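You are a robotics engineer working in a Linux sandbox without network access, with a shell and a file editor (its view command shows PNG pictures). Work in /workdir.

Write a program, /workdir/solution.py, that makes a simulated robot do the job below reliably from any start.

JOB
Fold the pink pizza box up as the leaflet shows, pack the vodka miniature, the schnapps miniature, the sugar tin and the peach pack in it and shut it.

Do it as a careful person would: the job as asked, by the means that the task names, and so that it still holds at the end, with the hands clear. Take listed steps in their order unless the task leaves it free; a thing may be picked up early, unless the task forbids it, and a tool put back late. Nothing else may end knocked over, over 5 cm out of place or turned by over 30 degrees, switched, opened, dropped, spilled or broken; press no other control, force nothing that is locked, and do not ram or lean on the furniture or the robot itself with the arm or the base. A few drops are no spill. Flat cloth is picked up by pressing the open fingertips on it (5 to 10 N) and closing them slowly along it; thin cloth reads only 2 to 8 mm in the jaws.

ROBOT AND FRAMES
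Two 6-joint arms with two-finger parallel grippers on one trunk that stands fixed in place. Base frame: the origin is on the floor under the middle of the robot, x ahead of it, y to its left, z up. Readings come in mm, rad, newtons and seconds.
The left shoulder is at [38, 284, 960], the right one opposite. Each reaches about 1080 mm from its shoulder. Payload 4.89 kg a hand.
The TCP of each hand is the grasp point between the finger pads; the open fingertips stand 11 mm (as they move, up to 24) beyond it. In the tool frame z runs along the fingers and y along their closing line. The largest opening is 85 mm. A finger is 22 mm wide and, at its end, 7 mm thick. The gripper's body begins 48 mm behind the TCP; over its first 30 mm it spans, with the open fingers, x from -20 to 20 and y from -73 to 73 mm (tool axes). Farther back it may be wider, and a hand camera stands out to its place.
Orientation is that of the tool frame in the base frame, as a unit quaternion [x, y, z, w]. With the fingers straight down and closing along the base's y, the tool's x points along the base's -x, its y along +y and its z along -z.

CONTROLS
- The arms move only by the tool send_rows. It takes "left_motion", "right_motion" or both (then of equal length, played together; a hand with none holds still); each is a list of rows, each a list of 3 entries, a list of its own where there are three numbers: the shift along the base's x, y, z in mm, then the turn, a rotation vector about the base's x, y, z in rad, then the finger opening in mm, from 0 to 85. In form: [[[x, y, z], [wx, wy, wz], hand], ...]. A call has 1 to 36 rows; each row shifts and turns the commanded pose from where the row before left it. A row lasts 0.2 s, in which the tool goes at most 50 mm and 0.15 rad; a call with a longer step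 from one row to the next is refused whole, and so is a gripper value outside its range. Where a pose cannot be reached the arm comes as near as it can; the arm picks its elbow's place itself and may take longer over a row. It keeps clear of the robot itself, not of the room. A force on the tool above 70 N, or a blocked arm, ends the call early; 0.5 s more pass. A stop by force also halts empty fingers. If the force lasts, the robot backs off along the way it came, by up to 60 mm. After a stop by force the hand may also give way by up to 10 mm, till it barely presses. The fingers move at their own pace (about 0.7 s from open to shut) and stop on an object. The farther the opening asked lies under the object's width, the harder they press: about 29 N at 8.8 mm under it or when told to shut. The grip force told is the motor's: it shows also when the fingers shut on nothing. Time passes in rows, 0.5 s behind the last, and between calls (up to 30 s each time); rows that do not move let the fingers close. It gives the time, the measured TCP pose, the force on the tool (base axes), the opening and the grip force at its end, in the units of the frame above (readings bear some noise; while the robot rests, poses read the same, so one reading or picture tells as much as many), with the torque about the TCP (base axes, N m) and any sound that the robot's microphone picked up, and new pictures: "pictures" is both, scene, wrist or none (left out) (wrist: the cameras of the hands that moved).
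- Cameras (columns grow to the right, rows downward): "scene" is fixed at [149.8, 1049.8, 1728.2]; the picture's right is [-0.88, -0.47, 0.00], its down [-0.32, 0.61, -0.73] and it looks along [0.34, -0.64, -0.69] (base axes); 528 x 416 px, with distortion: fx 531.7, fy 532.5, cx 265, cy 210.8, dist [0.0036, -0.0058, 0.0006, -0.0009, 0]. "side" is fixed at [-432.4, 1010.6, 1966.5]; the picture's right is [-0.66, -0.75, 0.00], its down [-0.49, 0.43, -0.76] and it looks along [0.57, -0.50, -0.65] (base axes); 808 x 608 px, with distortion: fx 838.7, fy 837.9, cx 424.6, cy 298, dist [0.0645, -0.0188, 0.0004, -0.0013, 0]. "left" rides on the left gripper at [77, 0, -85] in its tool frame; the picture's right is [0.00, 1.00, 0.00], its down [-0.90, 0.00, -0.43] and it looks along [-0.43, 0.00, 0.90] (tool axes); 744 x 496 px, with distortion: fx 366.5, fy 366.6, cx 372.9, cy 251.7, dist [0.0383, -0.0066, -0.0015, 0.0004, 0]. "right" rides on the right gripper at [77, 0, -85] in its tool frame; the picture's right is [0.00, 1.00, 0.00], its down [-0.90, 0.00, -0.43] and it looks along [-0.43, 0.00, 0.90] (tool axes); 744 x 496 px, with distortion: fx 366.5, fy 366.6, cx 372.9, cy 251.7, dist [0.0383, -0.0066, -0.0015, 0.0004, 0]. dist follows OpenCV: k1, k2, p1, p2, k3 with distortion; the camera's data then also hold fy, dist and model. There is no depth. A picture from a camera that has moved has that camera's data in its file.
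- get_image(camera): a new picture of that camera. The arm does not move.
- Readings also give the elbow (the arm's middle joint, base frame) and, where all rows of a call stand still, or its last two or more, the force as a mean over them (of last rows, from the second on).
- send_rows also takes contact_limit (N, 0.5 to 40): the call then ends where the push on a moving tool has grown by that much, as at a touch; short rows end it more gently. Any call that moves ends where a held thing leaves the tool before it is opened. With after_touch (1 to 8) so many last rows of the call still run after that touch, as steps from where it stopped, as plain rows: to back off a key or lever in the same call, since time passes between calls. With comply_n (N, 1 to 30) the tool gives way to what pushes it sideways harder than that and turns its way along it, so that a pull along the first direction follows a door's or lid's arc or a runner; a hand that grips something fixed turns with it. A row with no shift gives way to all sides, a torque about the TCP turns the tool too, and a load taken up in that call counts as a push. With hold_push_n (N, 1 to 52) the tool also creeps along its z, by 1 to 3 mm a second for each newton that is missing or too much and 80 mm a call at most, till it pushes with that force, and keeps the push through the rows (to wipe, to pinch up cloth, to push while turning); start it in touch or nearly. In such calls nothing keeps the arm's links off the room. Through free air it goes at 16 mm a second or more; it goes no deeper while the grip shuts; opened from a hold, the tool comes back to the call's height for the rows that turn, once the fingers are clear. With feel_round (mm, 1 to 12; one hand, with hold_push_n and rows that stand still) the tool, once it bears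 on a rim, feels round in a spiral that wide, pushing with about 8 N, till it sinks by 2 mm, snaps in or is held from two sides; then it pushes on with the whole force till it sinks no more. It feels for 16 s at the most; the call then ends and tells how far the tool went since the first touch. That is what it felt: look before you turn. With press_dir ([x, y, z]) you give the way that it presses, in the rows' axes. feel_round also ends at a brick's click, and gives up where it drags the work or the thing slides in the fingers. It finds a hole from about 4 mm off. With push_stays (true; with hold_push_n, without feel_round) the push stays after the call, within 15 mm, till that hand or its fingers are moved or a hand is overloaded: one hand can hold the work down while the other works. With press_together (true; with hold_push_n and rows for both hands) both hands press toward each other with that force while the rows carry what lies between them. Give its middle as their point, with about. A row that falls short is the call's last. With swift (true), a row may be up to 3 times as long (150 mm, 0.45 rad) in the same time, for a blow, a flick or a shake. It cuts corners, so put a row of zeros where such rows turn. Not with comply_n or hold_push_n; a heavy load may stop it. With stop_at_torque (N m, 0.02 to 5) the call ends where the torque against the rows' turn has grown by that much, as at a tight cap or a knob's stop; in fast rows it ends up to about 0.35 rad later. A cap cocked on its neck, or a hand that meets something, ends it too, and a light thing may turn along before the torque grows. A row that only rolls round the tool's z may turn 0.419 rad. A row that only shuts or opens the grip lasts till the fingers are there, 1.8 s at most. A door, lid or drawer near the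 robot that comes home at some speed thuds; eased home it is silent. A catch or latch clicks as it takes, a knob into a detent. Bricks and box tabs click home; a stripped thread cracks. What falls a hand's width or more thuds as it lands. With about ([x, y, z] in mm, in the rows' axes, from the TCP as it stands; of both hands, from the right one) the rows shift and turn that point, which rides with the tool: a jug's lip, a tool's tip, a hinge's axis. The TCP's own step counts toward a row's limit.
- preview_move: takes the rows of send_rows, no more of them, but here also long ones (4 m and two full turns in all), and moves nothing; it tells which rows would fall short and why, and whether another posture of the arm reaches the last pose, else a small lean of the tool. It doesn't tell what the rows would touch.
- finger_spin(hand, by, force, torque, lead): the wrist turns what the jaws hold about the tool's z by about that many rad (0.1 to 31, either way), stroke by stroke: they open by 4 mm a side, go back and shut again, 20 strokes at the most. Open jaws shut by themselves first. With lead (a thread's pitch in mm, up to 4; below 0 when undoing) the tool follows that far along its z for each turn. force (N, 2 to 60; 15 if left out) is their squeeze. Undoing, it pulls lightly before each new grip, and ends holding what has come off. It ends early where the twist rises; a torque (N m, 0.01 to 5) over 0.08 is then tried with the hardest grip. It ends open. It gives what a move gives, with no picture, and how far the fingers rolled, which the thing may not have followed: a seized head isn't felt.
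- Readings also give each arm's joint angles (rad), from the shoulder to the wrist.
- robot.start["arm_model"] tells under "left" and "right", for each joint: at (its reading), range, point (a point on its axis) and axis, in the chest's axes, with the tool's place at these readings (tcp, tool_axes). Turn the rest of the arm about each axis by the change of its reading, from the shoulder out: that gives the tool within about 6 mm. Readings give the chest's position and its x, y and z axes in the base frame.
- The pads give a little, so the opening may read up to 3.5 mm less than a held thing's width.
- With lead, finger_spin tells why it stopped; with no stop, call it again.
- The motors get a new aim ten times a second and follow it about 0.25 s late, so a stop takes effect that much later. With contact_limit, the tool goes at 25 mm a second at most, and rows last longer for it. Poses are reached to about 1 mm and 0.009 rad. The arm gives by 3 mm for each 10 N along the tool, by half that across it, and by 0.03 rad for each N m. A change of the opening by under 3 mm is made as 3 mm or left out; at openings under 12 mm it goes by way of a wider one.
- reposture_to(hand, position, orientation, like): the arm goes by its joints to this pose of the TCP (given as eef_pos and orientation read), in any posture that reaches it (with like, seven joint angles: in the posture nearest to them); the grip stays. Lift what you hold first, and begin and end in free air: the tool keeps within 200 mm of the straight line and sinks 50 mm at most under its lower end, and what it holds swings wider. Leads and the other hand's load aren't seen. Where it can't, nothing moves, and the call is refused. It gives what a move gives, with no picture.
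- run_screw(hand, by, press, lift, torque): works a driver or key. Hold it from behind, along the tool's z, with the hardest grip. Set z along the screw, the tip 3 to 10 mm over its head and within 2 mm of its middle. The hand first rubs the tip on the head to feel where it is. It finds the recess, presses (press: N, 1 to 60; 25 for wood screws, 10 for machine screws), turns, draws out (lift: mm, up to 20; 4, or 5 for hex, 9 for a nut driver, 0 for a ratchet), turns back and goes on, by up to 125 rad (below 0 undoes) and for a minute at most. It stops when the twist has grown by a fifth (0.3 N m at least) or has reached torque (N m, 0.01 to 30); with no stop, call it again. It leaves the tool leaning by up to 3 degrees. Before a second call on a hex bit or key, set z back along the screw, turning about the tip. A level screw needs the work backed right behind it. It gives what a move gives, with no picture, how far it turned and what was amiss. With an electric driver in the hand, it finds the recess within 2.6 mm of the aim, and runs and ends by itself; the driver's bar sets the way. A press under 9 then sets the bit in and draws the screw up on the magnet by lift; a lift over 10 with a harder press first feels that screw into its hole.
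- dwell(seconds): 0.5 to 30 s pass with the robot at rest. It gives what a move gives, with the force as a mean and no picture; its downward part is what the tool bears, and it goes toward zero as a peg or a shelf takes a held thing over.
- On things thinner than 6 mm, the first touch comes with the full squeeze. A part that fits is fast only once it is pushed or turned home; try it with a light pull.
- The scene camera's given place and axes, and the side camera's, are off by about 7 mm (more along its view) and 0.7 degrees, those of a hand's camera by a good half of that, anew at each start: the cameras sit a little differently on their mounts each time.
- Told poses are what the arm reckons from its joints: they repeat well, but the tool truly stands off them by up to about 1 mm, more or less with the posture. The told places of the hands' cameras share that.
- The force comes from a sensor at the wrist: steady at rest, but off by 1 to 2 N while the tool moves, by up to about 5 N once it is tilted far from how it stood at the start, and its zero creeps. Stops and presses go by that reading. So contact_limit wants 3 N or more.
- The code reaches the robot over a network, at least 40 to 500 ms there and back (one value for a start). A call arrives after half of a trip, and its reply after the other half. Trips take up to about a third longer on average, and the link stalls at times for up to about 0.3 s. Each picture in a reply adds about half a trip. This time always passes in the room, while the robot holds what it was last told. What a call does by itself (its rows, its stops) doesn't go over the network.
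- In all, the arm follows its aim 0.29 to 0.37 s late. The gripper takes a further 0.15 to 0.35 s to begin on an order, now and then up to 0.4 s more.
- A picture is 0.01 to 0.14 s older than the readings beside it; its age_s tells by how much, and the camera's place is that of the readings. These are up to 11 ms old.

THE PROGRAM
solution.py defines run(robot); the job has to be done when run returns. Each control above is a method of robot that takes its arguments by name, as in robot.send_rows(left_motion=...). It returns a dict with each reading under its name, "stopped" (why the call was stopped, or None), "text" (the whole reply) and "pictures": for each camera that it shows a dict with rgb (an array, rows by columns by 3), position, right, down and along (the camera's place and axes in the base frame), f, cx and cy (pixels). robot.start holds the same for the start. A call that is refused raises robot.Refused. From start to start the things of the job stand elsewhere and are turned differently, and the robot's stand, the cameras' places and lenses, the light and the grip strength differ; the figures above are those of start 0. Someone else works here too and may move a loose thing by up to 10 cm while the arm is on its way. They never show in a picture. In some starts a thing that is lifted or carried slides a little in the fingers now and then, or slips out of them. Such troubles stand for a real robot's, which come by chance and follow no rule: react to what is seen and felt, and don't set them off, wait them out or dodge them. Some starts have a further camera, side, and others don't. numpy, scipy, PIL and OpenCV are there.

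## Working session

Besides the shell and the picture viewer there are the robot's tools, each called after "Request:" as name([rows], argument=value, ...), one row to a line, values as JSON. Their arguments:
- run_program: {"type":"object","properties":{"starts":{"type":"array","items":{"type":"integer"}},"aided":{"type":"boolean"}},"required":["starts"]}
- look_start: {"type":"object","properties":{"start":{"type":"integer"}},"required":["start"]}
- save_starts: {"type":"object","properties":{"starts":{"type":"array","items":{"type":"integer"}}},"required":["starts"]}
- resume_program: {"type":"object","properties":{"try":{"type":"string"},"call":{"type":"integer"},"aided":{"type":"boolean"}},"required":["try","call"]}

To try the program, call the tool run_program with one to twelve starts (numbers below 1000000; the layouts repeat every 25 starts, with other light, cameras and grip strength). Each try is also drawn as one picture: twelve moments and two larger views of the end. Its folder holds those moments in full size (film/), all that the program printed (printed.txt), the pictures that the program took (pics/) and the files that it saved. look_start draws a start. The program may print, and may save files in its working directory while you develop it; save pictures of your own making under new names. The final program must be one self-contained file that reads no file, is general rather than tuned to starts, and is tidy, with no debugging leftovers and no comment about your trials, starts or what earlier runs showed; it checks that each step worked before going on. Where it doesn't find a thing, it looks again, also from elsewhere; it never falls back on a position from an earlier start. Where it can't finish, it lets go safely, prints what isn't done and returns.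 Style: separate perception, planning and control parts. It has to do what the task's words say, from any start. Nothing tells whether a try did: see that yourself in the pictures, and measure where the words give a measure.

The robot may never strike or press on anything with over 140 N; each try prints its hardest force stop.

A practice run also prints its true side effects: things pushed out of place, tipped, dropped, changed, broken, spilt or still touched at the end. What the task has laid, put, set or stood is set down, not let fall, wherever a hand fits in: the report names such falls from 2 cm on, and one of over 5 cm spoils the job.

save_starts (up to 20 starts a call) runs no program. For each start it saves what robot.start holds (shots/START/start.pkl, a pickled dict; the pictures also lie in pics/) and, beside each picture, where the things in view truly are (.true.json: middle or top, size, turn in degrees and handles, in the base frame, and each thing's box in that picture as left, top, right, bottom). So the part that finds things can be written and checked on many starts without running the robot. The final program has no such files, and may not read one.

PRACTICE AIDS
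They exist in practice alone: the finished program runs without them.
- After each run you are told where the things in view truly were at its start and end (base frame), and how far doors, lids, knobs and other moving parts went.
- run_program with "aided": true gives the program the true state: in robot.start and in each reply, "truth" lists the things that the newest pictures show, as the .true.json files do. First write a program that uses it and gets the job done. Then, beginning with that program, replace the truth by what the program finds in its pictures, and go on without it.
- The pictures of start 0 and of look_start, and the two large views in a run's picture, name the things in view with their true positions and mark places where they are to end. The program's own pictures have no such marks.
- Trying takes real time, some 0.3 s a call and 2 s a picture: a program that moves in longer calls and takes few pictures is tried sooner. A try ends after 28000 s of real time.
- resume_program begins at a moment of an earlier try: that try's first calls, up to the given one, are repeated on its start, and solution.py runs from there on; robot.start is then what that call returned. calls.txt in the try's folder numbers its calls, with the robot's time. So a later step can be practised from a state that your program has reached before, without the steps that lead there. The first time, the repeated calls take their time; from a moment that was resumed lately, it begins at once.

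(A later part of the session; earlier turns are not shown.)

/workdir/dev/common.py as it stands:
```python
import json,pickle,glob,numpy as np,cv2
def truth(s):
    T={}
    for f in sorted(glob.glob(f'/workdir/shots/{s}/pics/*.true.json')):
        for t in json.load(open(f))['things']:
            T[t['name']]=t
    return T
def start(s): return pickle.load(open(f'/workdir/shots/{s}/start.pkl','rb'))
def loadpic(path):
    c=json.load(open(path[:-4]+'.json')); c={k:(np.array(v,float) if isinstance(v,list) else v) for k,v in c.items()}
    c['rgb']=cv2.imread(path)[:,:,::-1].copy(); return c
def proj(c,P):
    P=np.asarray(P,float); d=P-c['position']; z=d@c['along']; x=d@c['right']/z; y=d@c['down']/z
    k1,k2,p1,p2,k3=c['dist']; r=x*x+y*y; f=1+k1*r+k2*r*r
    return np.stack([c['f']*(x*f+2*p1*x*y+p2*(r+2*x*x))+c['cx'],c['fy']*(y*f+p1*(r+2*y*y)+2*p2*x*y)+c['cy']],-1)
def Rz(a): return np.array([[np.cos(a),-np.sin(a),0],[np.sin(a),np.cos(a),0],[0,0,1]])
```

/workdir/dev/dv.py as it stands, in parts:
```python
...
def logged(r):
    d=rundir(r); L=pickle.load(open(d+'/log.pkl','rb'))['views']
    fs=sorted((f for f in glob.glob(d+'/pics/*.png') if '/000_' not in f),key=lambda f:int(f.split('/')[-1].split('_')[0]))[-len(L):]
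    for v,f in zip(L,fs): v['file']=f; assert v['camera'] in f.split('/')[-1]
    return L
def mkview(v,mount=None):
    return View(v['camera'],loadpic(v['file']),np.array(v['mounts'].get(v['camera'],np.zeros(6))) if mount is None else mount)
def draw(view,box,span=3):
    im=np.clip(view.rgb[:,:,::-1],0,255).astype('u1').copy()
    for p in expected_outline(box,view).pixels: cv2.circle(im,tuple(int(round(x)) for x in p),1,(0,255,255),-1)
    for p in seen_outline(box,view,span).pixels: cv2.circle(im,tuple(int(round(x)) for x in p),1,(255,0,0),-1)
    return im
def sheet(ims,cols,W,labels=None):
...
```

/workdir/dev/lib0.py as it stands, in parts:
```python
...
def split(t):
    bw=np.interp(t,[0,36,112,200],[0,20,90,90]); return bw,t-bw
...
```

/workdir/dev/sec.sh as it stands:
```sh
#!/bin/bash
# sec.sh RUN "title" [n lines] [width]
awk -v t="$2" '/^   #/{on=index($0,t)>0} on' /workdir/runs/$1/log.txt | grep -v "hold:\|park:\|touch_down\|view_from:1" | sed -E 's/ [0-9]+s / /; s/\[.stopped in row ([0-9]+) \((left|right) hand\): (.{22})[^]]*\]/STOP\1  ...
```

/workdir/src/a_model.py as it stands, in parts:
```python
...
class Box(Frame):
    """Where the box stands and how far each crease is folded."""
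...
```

```bash
cd /workdir; dev/sec.sh 041_start11 "shut" 15 170 | grep -v PIC; echo; dev/sec.sh 041_start18 "sugar" 24 150; cat dev/dv.py
```

```text
   # shut the lid cpu 18
349 shut_lid:7 L[60. 298.7 184.7] p-0 g85.3 F[0. -2.1 2. ] err[-1.6 -0.7]-0.2
350 shut_lid:8 L[59.7 27.1 192. ] p-0 g85.3 F[0.3 0. 0.3] err[-1.8 -0.4]+0.1 LID=15
351 shut_lid:8 L[60.1 -65.9 101.2] p-0 g85.3 F[-0.2 1. 1.1] err[-1.5 -0.7]-0.2 LID=66
352 shut_lid:10 L[60. -49.7 91.4] p3 g49.6 F[0.5 -1.8 1.5] err[-2.1 -0.1]+0.2 LID=74 FL=95
353 shut_lid:11 L[60.5 -54.4 70. ] p11 g49.6 F[0. -1.2 1.4] err[-2.3 0.2]+0.4 LID=82 LW=94 RW=93 FL=97
354 shut_lid:12 L[59.5 -60.1 70.1] p7 g61.5 F[-0.4 0.9 0.3] err[-2.3 0.2]+0.4 FL=91
355 shut_lid:13 L[60. -70.4 52.4] p-0 g76.0 F[0.4 -0.3 1.2] err[-2.3 0.2]+0.4 LID=93 FL=87
356 shut_lid:14 L[59.9 -68.5 75.5] p-0 g75.6 F[0.3 -0.1 0.1] err[-2.3 0.2]+0.4

   # pack the sugar tin cpu 16
314 view_from:2<find_box:3 PIC right err[2.3 -0.3]-0.3
315 see_things:2<approach:13 R[109.9 -80.2 130.6] p23 g85.2 F[0.8 -1.4 -0.2] err[1.7 0.7]-0.6
316 see_things:3<approach:13 PIC right err[1.7 0.7]-0.6
317 slide:5<approach:9 R[163.4 -117.1 31.7] p2 g0.0 F[1.2 -1.8 1. ] err[1.7 0.7]-0.6
318 slide:6<approach:9 R[162.9 -116.6 22.4] p2 g0.0 F[1.5 -1.7 1. ] err[1.7 0.7]-0.6
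319 press:2<slide:7 R[162.9 -116.5 22.3] p2 g0.0 F[-1.4 -1.7 6.6] err[1.7 0.7]-0.6
320 press:2<slide:8 R[142.1 -84.4 22.6] p2 g0.0 F[2.1 -3.5 5.4] err[-2.1 10.5]+2.4 vodk[-45. 47. 13.]y3t0 schn[-45. -15. 13.]y183t0 suga[142. -85. 10.
321 slide:9<approach:9 R[141.4 -83.3 99.2] p2 g0.0 F[0.4 -1.3 0.2] err[-2.1 10.5]+2.4
322 see_things:2<approach:13 R[141.5 -82.9 74. ] p30 g68.8 F[1.2 -1. 0.4] err[-2.1 10.5]+2.4
323 see_things:3<approach:13 PIC right err[-2.1 10.5]+2.4
324 see_things:2<locate:2 R[-28.3 -151.6 280.4] p-0 g84.8 F[0.6 -0.8 -0.7] err[-2.1 10.5]+2.4
325 see_things:3<locate:2 PIC right err[-2.1 10.5]+2.4
326 see_things:2<locate:2 R[100.3 -173.6 279.8] p25 g84.8 F[1.1 -1.2 -0.1] err[-2.1 10.5]+2.4
327 see_things:3<locate:2 PIC right err[-2.1 10.5]+2.4
328 see_things:2<approach:13 R[140.6 -84.2 74.1] p30 g68.8 F[0.5 -1.4 0.3] err[-2.1 10.5]+2.4
329 see_things:3<approach:13 PIC right err[-2.1 10.5]+2.4
330 see_things:2<locate:2 R[-28.4 -151.2 280.5] p0 g84.8 F[0.7 -0.7 -1.3] err[-2.1 10.5]+2.4
331 see_things:3<locate:2 PIC right err[-2.1 10.5]+2.4
332 see_things:2<locate:2 R[100.7 -173.2 280.3] p25 g84.8 F[0.8 -1.3 0.2] err[-2.1 10.5]+2.4
333 see_things:3<locate:2 PIC right err[-2.1 10.5]+2.4
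334 see_things:2<approach:13 R[140.8 -84.7 73.8] p30 g68.8 F[0.8 -0.9 -0.6] err[-2.1 10.5]+2.4
335 see_things:3<approach:13 PIC right err[-2.1 10.5]+2.4
336 see_things:2<locate:2 R[-27.6 -151. 280.1] p0 g84.8 F[0.7 -0.3 -0.9] err[-2.1 10.5]+2.4
import sys,glob,pickle,json
sys.path.insert(0,'/workdir/dev')
from common import *
for f in sorted(glob.glob('/workdir/src/*.py')): exec(compile(open(f).read(),f,'exec'))
np.set_printoptions(precision=1,suppress=True,linewidth=200)
def rundir(r): return sorted(glob.glob('/workdir/runs/'+r+'*'))[-1]
def logged(r):
    d=rundir(r); L=pickle.load(open(d+'/log.pkl','rb'))['views']
    fs=sorted((f for f in glob.glob(d+'/pics/*.png') if '/000_' not in f),key=lambda f:int(f.split('/')[-1].split('_')[0]))[-len(L):]
    for v,f in zip(L,fs): v['file']=f; assert v['camera'] in f.split('/')[-1]
    return L
def mkview(v,mount=None):
    return View(v['camera'],loadpic(v['file']),np.array(v['mounts'].get(v['camera'],np.zeros(6))) if mount is None else mount)
def draw(view,box,span=3):
    im=np.clip(view.rgb[:,:,::-1],0,255).astype('u1').copy()
    for p in expected_outline(box,view).pixels: cv2.circle(im,tuple(int(round(x)) for x in p),1,(0,255,255),-1)
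    for p in seen_outline(box,view,span).pixels: cv2.circle(im,tuple(int(round(x)) for x in p),1,(255,0,0),-1)
    return im
def sheet(ims,cols,W,labels=None):
    Hh=W*2//3; out=[]
    for i,im in enumerate(ims):
        k=min(W/im.shape[1],Hh/im.shape[0]); im=cv2.resize(im,None,fx=k,fy=k,interpolation=cv2.INTER_AREA)[:Hh,:W]
        c=np.zeros((Hh,W,3),'u1'); c[:im.shape[0],:im.shape[1]]=im
        if labels: cv2.putText(c,str(labels[i]),(4,14),0,0.45,(0,255,0))
        out.append(c)
    while len(out)%cols: out.append(np.zeros((Hh,W,3),'u1'))
    cv2.imwrite('/workdir/dev/m.png',np.vstack([np.hstack(out[i:i+cols]) for i in range(0,len(out),cols)]))
```

```bash
cd /workdir/dev; cat > t2.py <<'E'
from dv import *
ims=[];lab=[]
L=logged('041_start18')
for v in L:
    if v['n'] in (316,323,327): ims.append(cv2.imread(v['file'])); lab.append(v['n'])
for r in ('041_start11','041_start13','041_start20'):
    vs=[v for v in logged(r) if any('measure_lid' in t for t in v['tag']) and v['angles'].get('lid',0)==92]
    v=vs[0]; ims.append(draw(mkview(v),Box(np.array(v['origin']),v['yaw'],v['angles']))); lab.append(r)
sheet(ims,3,520,lab)
E
python3 t2.py
```

```text
(no output)
```

View /workdir/dev/m.png

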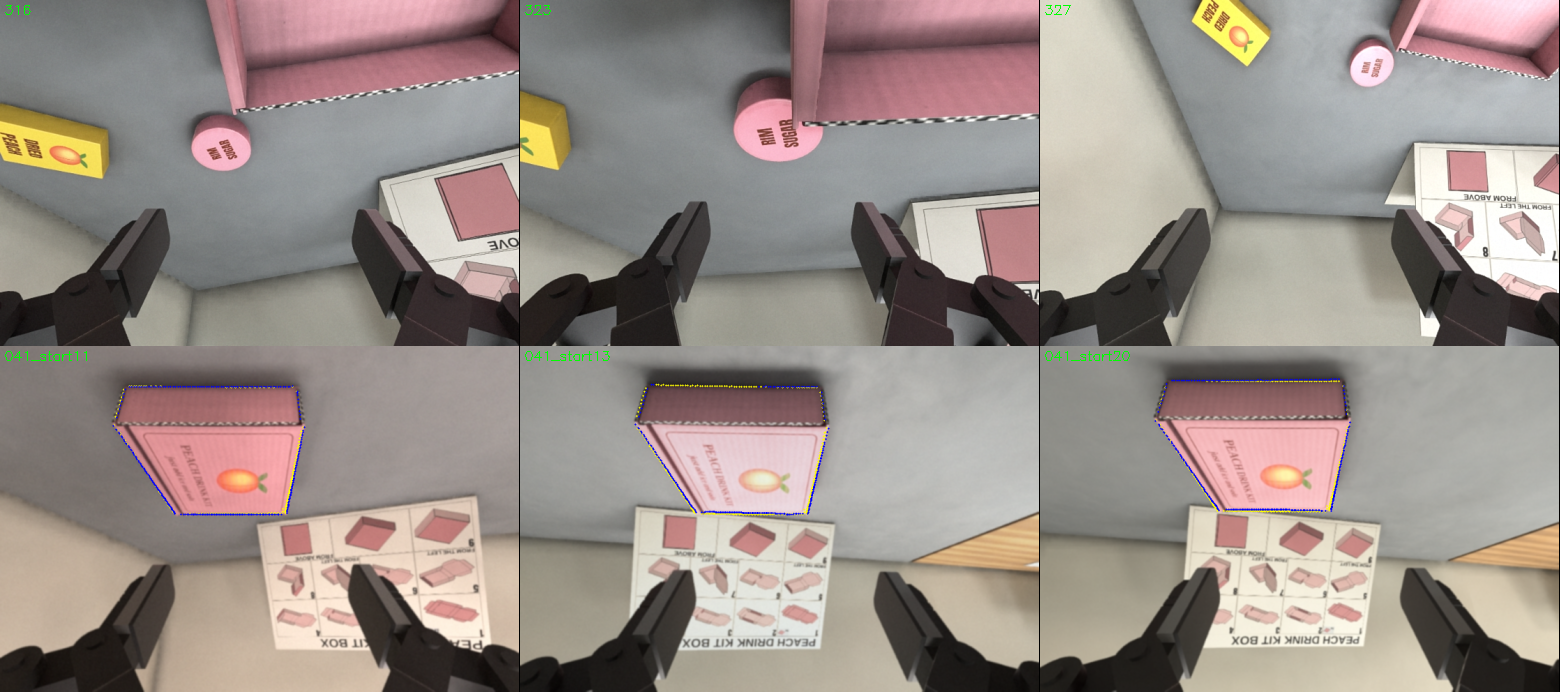

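```bash
cd /workdir; dev/sec.sh 041_start6 "peach" 8 190; echo; dev/sec.sh 041_start13 "lock" 14 150; echo;  dev/sec.sh 041_start13 "schnapps" 12 190 | tail -6; echo; awk '/^   #/{on=index($0,"peach")>0} on' runs/041_start13/log.txt | head -16 | cut -c1-190; echo; dev/sec.sh 041_start20 "peach" 12 190 | tail -7
```

```text
   # pack the peach pack cpu 16
321 view_from:2<find_box:3 PIC right err[-1.8 -2.4]-0.2
322 see_things:2<approach:13 R[-283.2 -330. 72.9] p15 g64.3 F[1. 0.5 -1.1] err[-1.8 -2.3]-0.2
323 see_things:3<approach:13 PIC right err[-1.8 -2.3]-0.2
324 pick_up:2<pack:3 R[-282.9 -328.8 37. ] p15 g64.3 F[1.1 0.5 -0.5] err[-1.8 -2.3]-0.2 peac[-258. -386. 10.]y278t0
325 pick_up:3<pack:3 R[-282.9 -328.9 11.9] p15 g64.3 F[0.8 0.1 -0.4] err[-1.8 -2.3]-0.2
326 grip:3<pick_up:5 R[-282.8 -330. 7.7] p15 g43.2 F[0.7 0.1 -0.7] err[-1.8 -2.3]-0.2
329 view_from:2<find_box:3 PIC right err[-1.8 -2.2]-0.2

   # lock the front wall cpu 4
110 view_from:2<find_box:3 PIC left err[-0.3 0.5]-0.1
115 view_from:2<find_box:3 PIC right err[0.4 -1.]+0.1
118 catch_edge:7<bend_front:3 R[0.1 -153.1 3.5] p2 g85.2 F[0.6 -2.6 3.3] err[0.6 -0.3]-0.0
119 press:2<press:1 R[0.2 -96.1 44.6] p2 g85.2 F[-0.2 -0.4 -0.7] err[0.4 0.4]-0.1
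120 catch_edge:9<bend_front:3 R[-0.4 -152.5 3.4] p2 g85.2 F[-0.5 -1.9 2.5] err[0.4 0.4]-0.1
121 press:2<press:1 R[-0.5 -115. 29.8] p2 g85.2 F[-0.8 -0.7 -0.6] err[0.4 0.7]-0.3
122 bend_front:4<lock_front:3 R[-0.4 -88.7 73.7] p0 g85.2 F[-0.7 -0.4 -0.3] err[0.4 0.7]-0.3
123 bend_front:5<lock_front:3 R[-0.1 -93.2 83. ] p1 g20.0 F[-0.2 0.3 -0.5] err[0.4 0.7]-0.3
124 bend_front:6<lock_front:3 R[-0.1 -37.5 54. ] p-0 g20.0 F[-0.6 -0.7 -0.7] err[0.4 0.7]-0.3
125 bend_front:7<lock_front:3 R[-0.6 -130.2 69.3] p2 g20.0 F[-0.5 -0.1 0.3] err[0.4 0.7]-0.3
127 view_from:2<look:2 PIC right err[0.4 0.7]-0.3
131 view_from:2<find_box:3 PIC left err[-0.3 0.8]-0.1
136 view_from:2<find_box:3 PIC right err[0.1 -1.]-0.0

324 grip:3<pick_up:5 R[-12.8 -319.9 7.5] p5 g45.6/26 F[0.1 -0.1 0.2] err[0.1 -0.8]-0.2
325 pick_up:9<pack:3 R[-13.1 -319.6 70.1] p5 g39.2 F[-0.2 0.2 -0.4] STOP4 the held thing left th err[0.1 -0.8]-0.2 schn[-14. -327. 10.]y243t0
328 view_from:2<find_box:3 PIC right err[0.1 -0.8]-0.2
329 see_things:2<locate:2 R[-141.2 -312.8 280.2] p-0 g85.2 F[-0.3 -0. -0.2] err[-0.4 0.2]-0.1
330 see_things:3<locate:2 PIC right err[-0.4 0.2]-0.1
331 see_things:2<approach:13 R[-10.5 -317.4 71.2] p15 g60.4 F[-1. -0.3 -0.6] err[-0.3 0.1]-0.2

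   # pack the peach pack cpu 20
364 969s view_from:1<find_box:3 R[0.6 0. 150.1] p0 g85.2 F[0.1 0.1 0.1] err[-2.7 -1.5 0.1]-0.1
365 0s view_from:2<find_box:3 PIC right err[-2.7 -1.5 0.1]-0.1
366 973s see_things:2<approach:13 R[13.1 -397.7 129.7] p26 g85.2 F[0. 0.5 -0.7] err[-2.5 -0.6 0.1]-0.1
367 0s see_things:3<approach:13 PIC right err[-2.5 -0.6 0.1]-0.1
368 978s slide:5<approach:9 R[44.5 -452.4 33.5] p10 g0.0 F[-1.1 0.7 -0.3] err[-2.8 -0.3 0.1]-0.1
369 980s slide:6<approach:9 R[44.3 -452.4 24.8] p10 g0.0 F[0.3 0.6 1. ] err[-2.5 -0.7 0.1]-0.1
370 982s press:2<slide:7 R[44.2 -452.3 24.5] p10 g0.0 F[-1. 1.1 5.7] err[-2.5 -0.7 0.1]-0.1
371 986s press:2<slide:8 R[-20.1 -329.1 24.4] p10 g0.0 F[0.9 -1.7 4.5] err[-2.5 -0.6 0.1]-0.1 peac[-19. -330. 10.]y232t0
372 988s slide:9<approach:9 R[-20.9 -327.9 100.2] p10 g0.0 F[-1.1 0.2 -1.6] err[-2.5 -0.6 0.1]-0.1
373 994s see_things:2<approach:13 R[-20.3 -329.3 72.8] p20 g64.0 F[-1.1 -0.1 -0.5] err[-2.5 -0.6 0.1]-0.1
374 0s see_things:3<approach:13 PIC right err[-2.5 -0.6 0.1]-0.1
375 996s pick_up:2<pack:3 R[-19.4 -329.6 38.3] p25 g64.0 F[-0.4 -0.7 -0.2] err[-2.5 -0.6 0.1]-0.1
376 998s pick_up:3<pack:3 R[-18.6 -330.2 14.3] p25 g64.0 F[-1.7 -0.5 -0.3] err[-2.5 -0.6 0.1]-0.1
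377 1000s grip:3<pick_up:5 R[-17.6 -329.1 11.2] p25 g47.6/15 F[-1.5 -0.5 -0.3] err[-2.5 -0.6 0.1]-0.1
378 1002s pick_up:9<pack:3 R[-19.2 -330.6 73.9] p25 g47.6/15 F[-1.5 -0.7 -1. ] err[-2.5 -0.6 0.1]-0.1 peac[-20. -331. 73.]y232t1

335 pick_up:3<pack:3 R[-46.4 -376.2 12.2] p20 g64.5 F[0.1 2.5 -0.7] err[0.4 -0.4]-0.1
336 grip:3<pick_up:5 R[-45.4 -376.8 9.3] p20 g49.1/16 F[0. 2.3 -0.8] err[0.4 -0.4]-0.1
337 pick_up:9<pack:3 R[-46. -376.2 71. ] p20 g41.6 F[0.5 1.8 -1. ] STOP4 the held thing left th err[0.4 -0.4]-0.1 peac[-49. -378. 10.]y348t0
340 view_from:2<find_box:3 PIC right err[0.5 -0.2]-0.2
341 see_things:2<locate:2 R[-119. -240.2 280. ] p3 g85.3 F[0.2 1.3 -0.7] err[1. -0.5]+0.1
342 see_things:3<locate:2 PIC right err[1. -0.5]+0.1
343 see_things:2<approach:13 R[-47.6 -377.7 73. ] p20 g64.0 F[0.4 2. -0.4] err[1. -0.5]+0.1
```

```bash
cd /workdir; awk '/^   #/{on=index($0,"peach")>0} on' runs/041_start13/log.txt | sed -n 17,36p | cut -c1-170 | grep -v PIC; echo; awk '/^   #/{on=index($0,"lock")>0} on' runs/041_start13/log.txt | grep "touch_down\|catch_edge\|press:1" | head -12 | cut -c1-170; for s in 11 18 1 20 6; do echo $s; awk '/^   #/{on=index($0,"lock")>0} on' runs/041_start$s/log.txt | grep "touch_down:3\|catch_edge:7\|press:1" | head -4 | cut -c1-170; done
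```

```text
379 1004s put_down:5<pack:4 R[3.6 -229.8 77.1] p25 g43.2 F[-1.1 -0.1 -0.7] ['stopped in row 4 (right hand): the held thing left the tool; the commanded pose is now the me
380 1008s park:9<clear_hands:3 R[-439.2 1.2 200. ] p0 g85.2 F[0.9 0.5 -0.6] err[-2.8 -0.3 0.1]-0.1
381 1012s view_from:1<find_box:3 R[-0. 0.3 149.2] p0 g85.2 F[-0.1 -0. -0.4] err[-2.5 -0.6 0.1]-0.1
383 1016s see_things:2<locate:2 R[-141.3 -315. 280.9] p0 g85.2 F[-0.3 -0.2 0. ] err[-2.8 -0.5 0.1]+0.0
385 1020s see_things:2<approach:13 R[-15.3 -312.7 71.7] p15 g64.4 F[-0.6 -0.7 -0.7] err[-2.7 -0.6 0.1]-0.1
387 1022s pick_up:2<pack:3 R[-13.9 -313. 39.4] p31 g64.4 F[-1.2 0. -0.7] err[-2.7 -0.6 0.1]-0.1
388 1024s pick_up:3<pack:3 R[-14.8 -313.7 15.3] p30 g64.4 F[-1.2 -0.6 -0.4] err[-2.7 -0.6 0.1]-0.1
389 1026s grip:3<pick_up:5 R[-13.6 -312.3 12.2] p30 g47.2/13 F[-1.1 -0.5 -0.1] err[-2.7 -0.6 0.1]-0.1
390 1028s pick_up:9<pack:3 R[-15.8 -313.8 75.5] p30 g47.2/14 F[-1.6 -0.9 -0.8] err[-2.7 -0.6 0.1]-0.1 peac[-16. -314. 73.]y228t1
391 1031s put_down:5<pack:4 R[49.2 -24.9 75.3] p30 g47.2/14 F[-0.7 0.5 -1.3] err[-2.7 -0.6 0.1]-0.1 peac[48. -25. 73.]y180t0
393 1036s put_down:10<pack:4 R[49.6 -25.2 15.1] p30 g47.2/14 F[-0.7 0.1 0.8] err[-2.7 -0.6 0.1]-0.1 peac[49. -25. 13.]y180t0
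394 1038s grip:3<put_down:14 R[48.9 -25.3 16.3] p30 g54.4 F[-0.4 0.1 -0.9] err[-2.7 -0.6 0.1]-0.1
395 1040s put_down:15<pack:4 R[48.5 -25.4 116.1] p30 g54.4 F[-0.8 -0.5 -0.9] err[-2.7 -0.6 0.1]-0.1
396 1045s park:9<clear_hands:3 R[-439.7 0.9 200.4] p0 g85.2 F[0.3 -0.4 -0.8] err[-3. -0.3 0.1]-0.1

116 303s touch_down:2<catch_edge:4 R[0.2 -158. 7.9] p2 g85.2 F[-0.4 0.1 -1.1] err[0.6 -0.3 0.1]-0.0
117 304s touch_down:3<catch_edge:4 R[0. -158.2 3.9] p2 g85.2 F[0.1 -0.1 0.4] err[0.6 -0.3 0.1]-0.0
118 306s catch_edge:7<bend_front:3 R[0.1 -153.1 3.5] p2 g85.2 F[0.6 -2.6 3.3] err[0.6 -0.3 0.1]-0.0
119 310s press:2<press:1 R[0.2 -96.1 44.6] p2 g85.2 F[-0.2 -0.4 -0.7] err[0.4 0.4 0.1]-0.1
120 314s catch_edge:9<bend_front:3 R[-0.4 -152.5 3.4] p2 g85.2 F[-0.5 -1.9 2.5] err[0.4 0.4 0.1]-0.1
121 317s press:2<press:1 R[-0.5 -115. 29.8] p2 g85.2 F[-0.8 -0.7 -0.6] err[0.4 0.7 0.1]-0.3
137 361s touch_down:2<catch_edge:4 R[0.1 -157.6 8.1] p2 g85.2 F[0.1 -0.4 -0.4] err[0.5 -0.2 0.1]-0.2
138 362s touch_down:3<catch_edge:4 R[-0.1 -157.2 3.9] p2 g85.2 F[0.1 -0.6 0.1] err[0.5 -0.2 0.1]-0.2
139 364s catch_edge:7<bend_front:3 R[0.7 -153.4 3.5] p1 g85.2 F[-0.1 -2.5 3.5] err[0.5 -0.2 0.1]-0.2
140 368s press:2<press:1 R[0.3 -134.2 46.4] p1 g85.6 F[0.9 -9.3 3.4] err[0. 0.2 0.1]-0.1 FW=6 WT=27 IW=15
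141 371s catch_edge:9<bend_front:3 R[0.2 -150.6 3.9] p1 g85.2 F[-0.1 -2.3 2.3] err[0. 0.2 0.1]-0.1 FW=-0 WT=9 IW=0
142 374s press:2<press:1 R[0.1 -139.4 31.7] p1 g85.6 F[-0.7 -9.5 1.7] err[0. 0.5 0.1]-0.2 FW=3 WT=26 IW=12
11
117 292s touch_down:3<catch_edge:4 R[0.2 -158.1 4.2] p0 g85.3 F[-0. 0.2 1. ] err[-0.6 -0.9 0.8]-0.2
118 294s catch_edge:7<bend_front:3 R[0.5 -152.8 3.9] p-0 g85.3 F[0.6 -2.7 4.9] err[-0.6 -0.9 0.8]-0.2
119 297s press:2<press:1 R[0.4 -134.4 47. ] p-0 g85.7 F[0.8 -9.1 3.6] err[-0.5 0.3 0.8]-0.2 FW=6 WT=26 IW=15
121 303s press:2<press:1 R[0.5 -139.3 31.9] p0 g85.7 F[1. -9.3 2.7] err[-0.2 0.5 0.8]-0.1 FW=3 WT=25 IW=12
18
117 286s touch_down:3<catch_edge:4 R[0.7 -157.4 2.8] p0 g84.8 F[-0.2 -0.2 1.3] err[1.3 -0.3 0.2]-0.2
118 288s catch_edge:7<bend_front:3 R[0.2 -153.8 3.1] p-0 g85.2 F[0.2 -3.4 4.3] err[1.3 -0.3 0.2]-0.2
119 291s press:2<press:1 R[0.5 -133.2 45.7] p-0 g85.5 F[0.7 -9.2 3.7] err[1.3 0.7 0.2]-0.0 FW=4 WT=30 IW=15
121 297s press:2<press:1 R[1. -136.6 31.3] p-0 g85.5 F[0.7 -9.6 2.8] err[1.5 0.7 0.2]-0.0 FW=2 WT=30 IW=12
1
117 290s touch_down:3<catch_edge:4 R[0.6 -157.4 3.9] p0 g85.1 F[-0.9 -0.3 1.5] err[1.2 -1. 0.9]-0.3
118 292s catch_edge:7<bend_front:3 R[0.2 -153.4 3.6] p0 g85.1 F[-0.9 -2.5 3.9] err[1.2 -1. 0.9]-0.3
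119 295s press:2<press:1 R[0.1 -133.6 46.7] p-0 g85.5 F[-0.5 -8.6 3.1] err[1.2 0.5 0.9]-0.3 FW=4 WT=30 IW=15
121 301s press:2<press:1 R[0.1 -138.1 31.2] p-0 g85.5 F[-1.6 -8.4 1.8] err[1.1 0.8 0.9]-0.5 FW=1 WT=29 IW=12
20
117 304s touch_down:3<catch_edge:4 R[0.3 -158.5 5.9] p11 g85.3 F[-0.7 1.2 0. ] err[-0.7 -0.4 -0. ]-0.3
118 306s catch_edge:7<bend_front:3 R[-0. -152.2 5.5] p11 g85.3 F[-0.6 -1.6 3. ] err[-0.7 -0.4 -0. ]-0.3
119 309s press:2<press:1 R[-0.8 -133. 49. ] p10 g85.7 F[-2.5 -7.7 3.2] err[-0.8 0.3 -0. ]-0.3 FW=5 WT=30 IW=15
121 315s press:2<press:1 R[-0.3 -138.2 33.8] p11 g85.7 F[0.3 -8.2 2.2] err[-0.7 0.4 -0. ]-0.3 WT=30 IW=12
6
117 301s touch_down:3<catch_edge:4 R[0.7 -158.6 3.5] p-0 g85.3 F[0. -0.6 1.5] err[0.5 -1.2 0.2]-0.1
118 303s catch_edge:7<bend_front:3 R[-0.3 -152.9 2.6] p-0 g85.3 F[-1.1 -3.8 5.9] err[0.5 -1.2 0.2]-0.1
119 306s press:2<press:1 R[-0.7 -135.6 45.7] p-0 g85.7 F[-1.4 -9. 3.2] err[0.2 -0.2 0.2]-0.1 FW=6 WT=25 IW=15
121 313s press:2<press:1 R[-0. -139.5 31.4] p0 g85.7/2 F[0.4 -10.2 3. ] err[0.1 0.3 0.2]-0.4 FW=2 WT=25 IW=13
```

```bash
cd /workdir; cat > dev/jumps.py <<'E'
import re,sys,glob
for d in sorted(sum((glob.glob('/workdir/runs/'+a+'*') for a in sys.argv[1:]),[])):
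    prev=None; pp=''; title=''
    for l in open(d+'/log.txt'):
        if l.startswith('   #'): title=l[5:].split(' cpu')[0]; continue
        m=re.search(r'err\[ *(\S+) +(\S+) +[^\]]*\]([-+][\d.]+)',l)
        if not m: continue
        e=[float(x) for x in m.groups()]
        if prev and 'PIC' not in pp and 'room' not in title and 'blank' not in title and (max(abs(e[0]-prev[0]),abs(e[1]-prev[1]))>3.5 or abs(e[2]-prev[2])>1.5): print(d[-8:],title,' '.join(l.split()[:3]),[round(a-b,1) for a,b in zip(e,prev)])
        prev=e; pp=l
E
python3 dev/jumps.py 041 | cut -c1-130 | head -50; for s in 11 13 18 1 20 6; do grep "press:2<press:1" runs/041_start$s/log.txt | grep "g8[0-9]" | sed -E 's/.*F\[([^]]*)\].*/\1/' | awk '{printf "%.0f ", sqrt($1*$1+$2*$2+$3*$3)}'; echo; done
```

```text
1_start1 fold the right wing 232 599s fold_on_lid:12<fold_wing:3 [0.1, -10.8, 0.3]
1_start1 fold the left wing 254 665s fold_on_lid:12<fold_wing:3 [-0.2, -10.6, 0.0]
1_start1 fold the flap 279 730s fold_on_lid:12<fold_flap:2 [0.0, -9.8, 0.1]
_start11 fold the right wing 233 603s fold_on_lid:12<fold_wing:3 [0.0, -11.0, -0.1]
_start11 fold the left wing 255 668s fold_on_lid:12<fold_wing:3 [-0.2, -10.8, 0.0]
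_start11 fold the flap 280 732s fold_on_lid:12<fold_flap:2 [-0.1, -9.7, 0.2]
_start13 fold the right wing 246 661s fold_on_lid:12<fold_wing:3 [-0.1, -11.1, -0.2]
_start13 fold the left wing 268 727s fold_on_lid:12<fold_wing:3 [0.2, -10.6, 0.0]
_start13 fold the flap 293 794s fold_on_lid:12<fold_flap:2 [-0.2, -10.2, 0.0]
_start18 fold the right wing 234 591s fold_on_lid:12<fold_wing:3 [-0.1, -11.3, -0.2]
_start18 fold the left wing 256 654s fold_on_lid:12<fold_wing:3 [-0.1, -10.4, -0.1]
_start18 fold the flap 281 716s fold_on_lid:12<fold_flap:2 [0.2, -10.1, -0.3]
_start18 pack the sugar tin 320 804s press:2<slide:8 [-3.8, 9.8, 3.0]
_start20 fold the right wing 226 605s fold_on_lid:12<fold_wing:3 [0.0, -10.9, 0.1]
_start20 fold the left wing 248 672s fold_on_lid:12<fold_wing:3 [0.0, -10.2, 0.1]
_start20 fold the flap 271 736s fold_on_lid:12<fold_flap:2 [-0.1, -9.9, 0.1]
1_start6 fold the right wing 231 619s fold_on_lid:12<fold_wing:3 [0.0, -11.3, 0.1]
1_start6 fold the left wing 253 688s fold_on_lid:12<fold_wing:3 [-0.3, -10.8, 0.0]
1_start6 fold the flap 274 750s fold_on_lid:12<fold_flap:2 [0.0, -10.3, 0.0]
9 7 10 7 10 10 10 8 10 8 11 8 5 4 
10 8 10 7 1 1 10 10 10 7 10 7 11 7 3 4 
11 8 11 7 10 10 12 10 11 8 12 9 5 4 
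11 8 9 8 9 9 11 7 9 7 13 8 4 4 
9 8 10 7 9 8 11 7 11 8 12 9 4 3 
11 6 10 7 10 11 11 8 11 8 11 7 4 4 
```

```bash
cd /workdir; for s in 13 1 20 6; do dev/sec.sh 041_start$s "shut" 15 150 | grep "shut_lid:1[0-3]" | sed -E 's/err\[[^]]*\][-+.0-9]*//'; done; grep -h "hold:9" runs/041_start*/log.txt | sed -E 's/.*[LR]\[ *([^ ]+) +([^ ]+) +([^] ]+) *\] p.*/\3/' | sort -n | awk '{printf "%s ",$1}'
```

```text
409 shut_lid:10 L[60.1 -49.5 91.5] p-0 g49.2 F[1.8 -3.4 0.7]  LID=75 FL=91
410 shut_lid:11 L[60.6 -54.4 67.8] p0 g49.2 F[2.5 -4.8 1. ]  LID=83 LW=95 FL=92
411 shut_lid:12 L[60.2 -59.6 68.9] p0 g61.2 F[1. -2.1 -0.2]  FL=91
412 shut_lid:13 L[60.1 -70.1 52.2] p-0 g75.2 F[0.2 -1.8 -0.2]  LID=93 FL=86
358 shut_lid:10 L[60.3 -49.2 90.8] p0 g48.6 F[-1.4 -2.4 0.9]  LID=75 FL=96
359 shut_lid:11 L[60.2 -52.7 66.6] p-0 g49.0 F[-0.4 -0.8 0.5]  LID=83 LW=94 RW=94 vodk[-44. 42. 14.]y1t0 suga[42. 48. 14.]y42t0 peac[
360 shut_lid:12 L[60.3 -58.9 67.6] p-0 g61.2 F[-0.5 -0.2 -0.1]  FL=91
361 shut_lid:13 L[60.2 -69.1 51.9] p-0 g75.2 F[-0.5 -0.6 1.3]  LID=94 FL=86
367 shut_lid:10 L[60.1 -49.4 91.2] p0 g49.6 F[-1.9 -3.8 1.5]  LID=75 FL=94
368 shut_lid:11 L[60.3 -54. 70.7] p17 g49.6 F[-0.6 -3.8 1.4]  LID=82 LW=94 RW=93 FL=96 vodk[-44. 42. 13.]y1t0 suga[38. 45. 13.]y238t0
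369 shut_lid:12 L[59.5 -59.4 69.6] p8 g59.2 F[-1.2 -0.9 1.4]  FL=91
370 shut_lid:13 L[60.4 -70.1 51.6] p0 g75.2 F[0.1 -1.1 1.9]  LID=93 FL=86
356 shut_lid:10 L[60.5 -49.3 90.5] p0 g47.9/2 F[0.8 -3.3 1.6]  LID=75 FL=93
357 shut_lid:11 L[60.5 -53.1 66.4] p0 g47.9 F[0.9 -2.6 2.2]  LID=83 LW=94 RW=94 vodk[-42. 43. 13.]y1t0 suga[42. 50. 13.]y187t0 peac[4
358 shut_lid:12 L[60.5 -59.4 67.7] p-0 g61.2 F[0.6 -0.8 1.2]  FL=91
359 shut_lid:13 L[60.4 -69.3 51.4] p0 g75.1 F[1.3 -0.3 0.4]  LID=94 FL=86
6.1 6.1 6.2 6.2 6.2 6.3 6.3 6.4 6.4 6.4 6.5 6.5 6.6 6.6 6.6 6.6 6.6 6.7 6.7 6.8 6.8 6.8 6.8 6.9 6.9 6.9 6.9 7. 7. 7. 7. 7. 7. 7. 7.1 7.1 7.1 7.1 7.1 7.1 7.1 7.2 7.2 7.2 7.2 7.3 7.4 7.4 7.4 7.4 7.5 7.5 7.5 7.5 7.6 7.6 7.6 7.7 7.7 7.7 7.7 7.7 7.8 7.8 7.9 8.3 8.3 8.3 8.4 8.5 8.6 9. 9.4 49.7 50.3 50.3 50.3 50.5 50.5 50.6 51.3 51.8 52.1 52.3 52.6 
```

```bash
cd /workdir; cat dev/t_look.py; cat dev/t_items2.py
```

```text
from dv import *
# t_look.py RUN... : every look view: error of the fit in place and angles
ims=[];lab=[]
SH=lambda n:''.join(w[0] for w in n.split()).upper()
for r in sys.argv[1:]:
  st=pickle.load(open(rundir(r)+'/log.pkl','rb'))['states']
  for v in logged(r):
    if not v['tag'][1:] or not v['tag'][1].startswith('look') or not v['true'] or v['n'] not in st: continue
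    w=mkview(v); b=Box(np.array(v['origin']),v['yaw'],st[v['n']]['angles']); t=v['true']; f=fit_box(b,w)
    e=f.local(t[0])[:2]; bad={SH(k):(round(a),round(t[2][k])) for k,a in f.angles.items() if k in t[2] and abs(a-t[2][k])>13 and 'ear' not in k}
    if np.abs(e).max()>2.5 or bad:
        print(r[-7:],v['n'],v['tag'][2],v['tag'][-1],f"ag{agreement(f,w):.2f} n{len(seen_outline(f,w,2).panels)} err{e}{t[1]-f.yaw:+.1f}",bad)
        if np.abs(e).max()>3: ims.append(draw(w,f)); lab.append(f"{r[-7:]} {v['n']}")
if ims: sheet(ims[:6],3,560,lab)
from dv import *
import dv,time
from collections import defaultdict
orig=dv.fit_thing; M={}; K=[]
def ft(*a):
    r=orig(*a); M[id(r[1])]=(r[0],sys._getframe(1).f_locals.get('hue')); K.append(r); return r
dv.fit_thing=ft
S=defaultdict(list); bad=[]; t0=time.time(); N=0
for r in sys.argv[1:]:
    for v in [v for v in logged(r) if 'see_things' in v['tag'][0]][:26]:
        w=mkview(v); F=find_things(w,740); T=v['T']; b=Box(np.array(v['origin']),v['yaw']); N+=1
        for n in GOODS:
            if n not in T: continue
            c=np.array(T[n]['centre']); inb=np.abs(b.local(c)[:2]).max()<100; p=w.project(Frame(vec(*c[:2],740),T[n]['yaw']+90).place(GOODS[n].hull))
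            vis=p.min()>3 and p[:,0].max()<740 and p[:,1].max()<492 and np.nanmin(sample(cv2.blur(w.brightness,(9,9)),p))>62
            if n in F:
                e=np.hypot(*(F[n].origin[:2]-c[:2])); S[n[:4],inb].append((e,*M[id(F[n])]))
                if e>5: bad.append((r,v['n'],n[:4],inb,'err',round(e),round(M[id(F[n])][0],1)))
            elif vis: bad.append((r,v['n'],n[:4],inb,'miss'))
for k,a in sorted(S.items()): a=np.array(a,float); print(k,len(a),'err',np.percentile(a[:,0],[50,90]),'mis',np.percentile(a[:,1],[50,100]),'hue',a[:,2].min().round(),a[:,2].max().round())
print([' '.join(map(str,b)).replace('_start','/') for b in bad],(time.time()-t0)/N)
```

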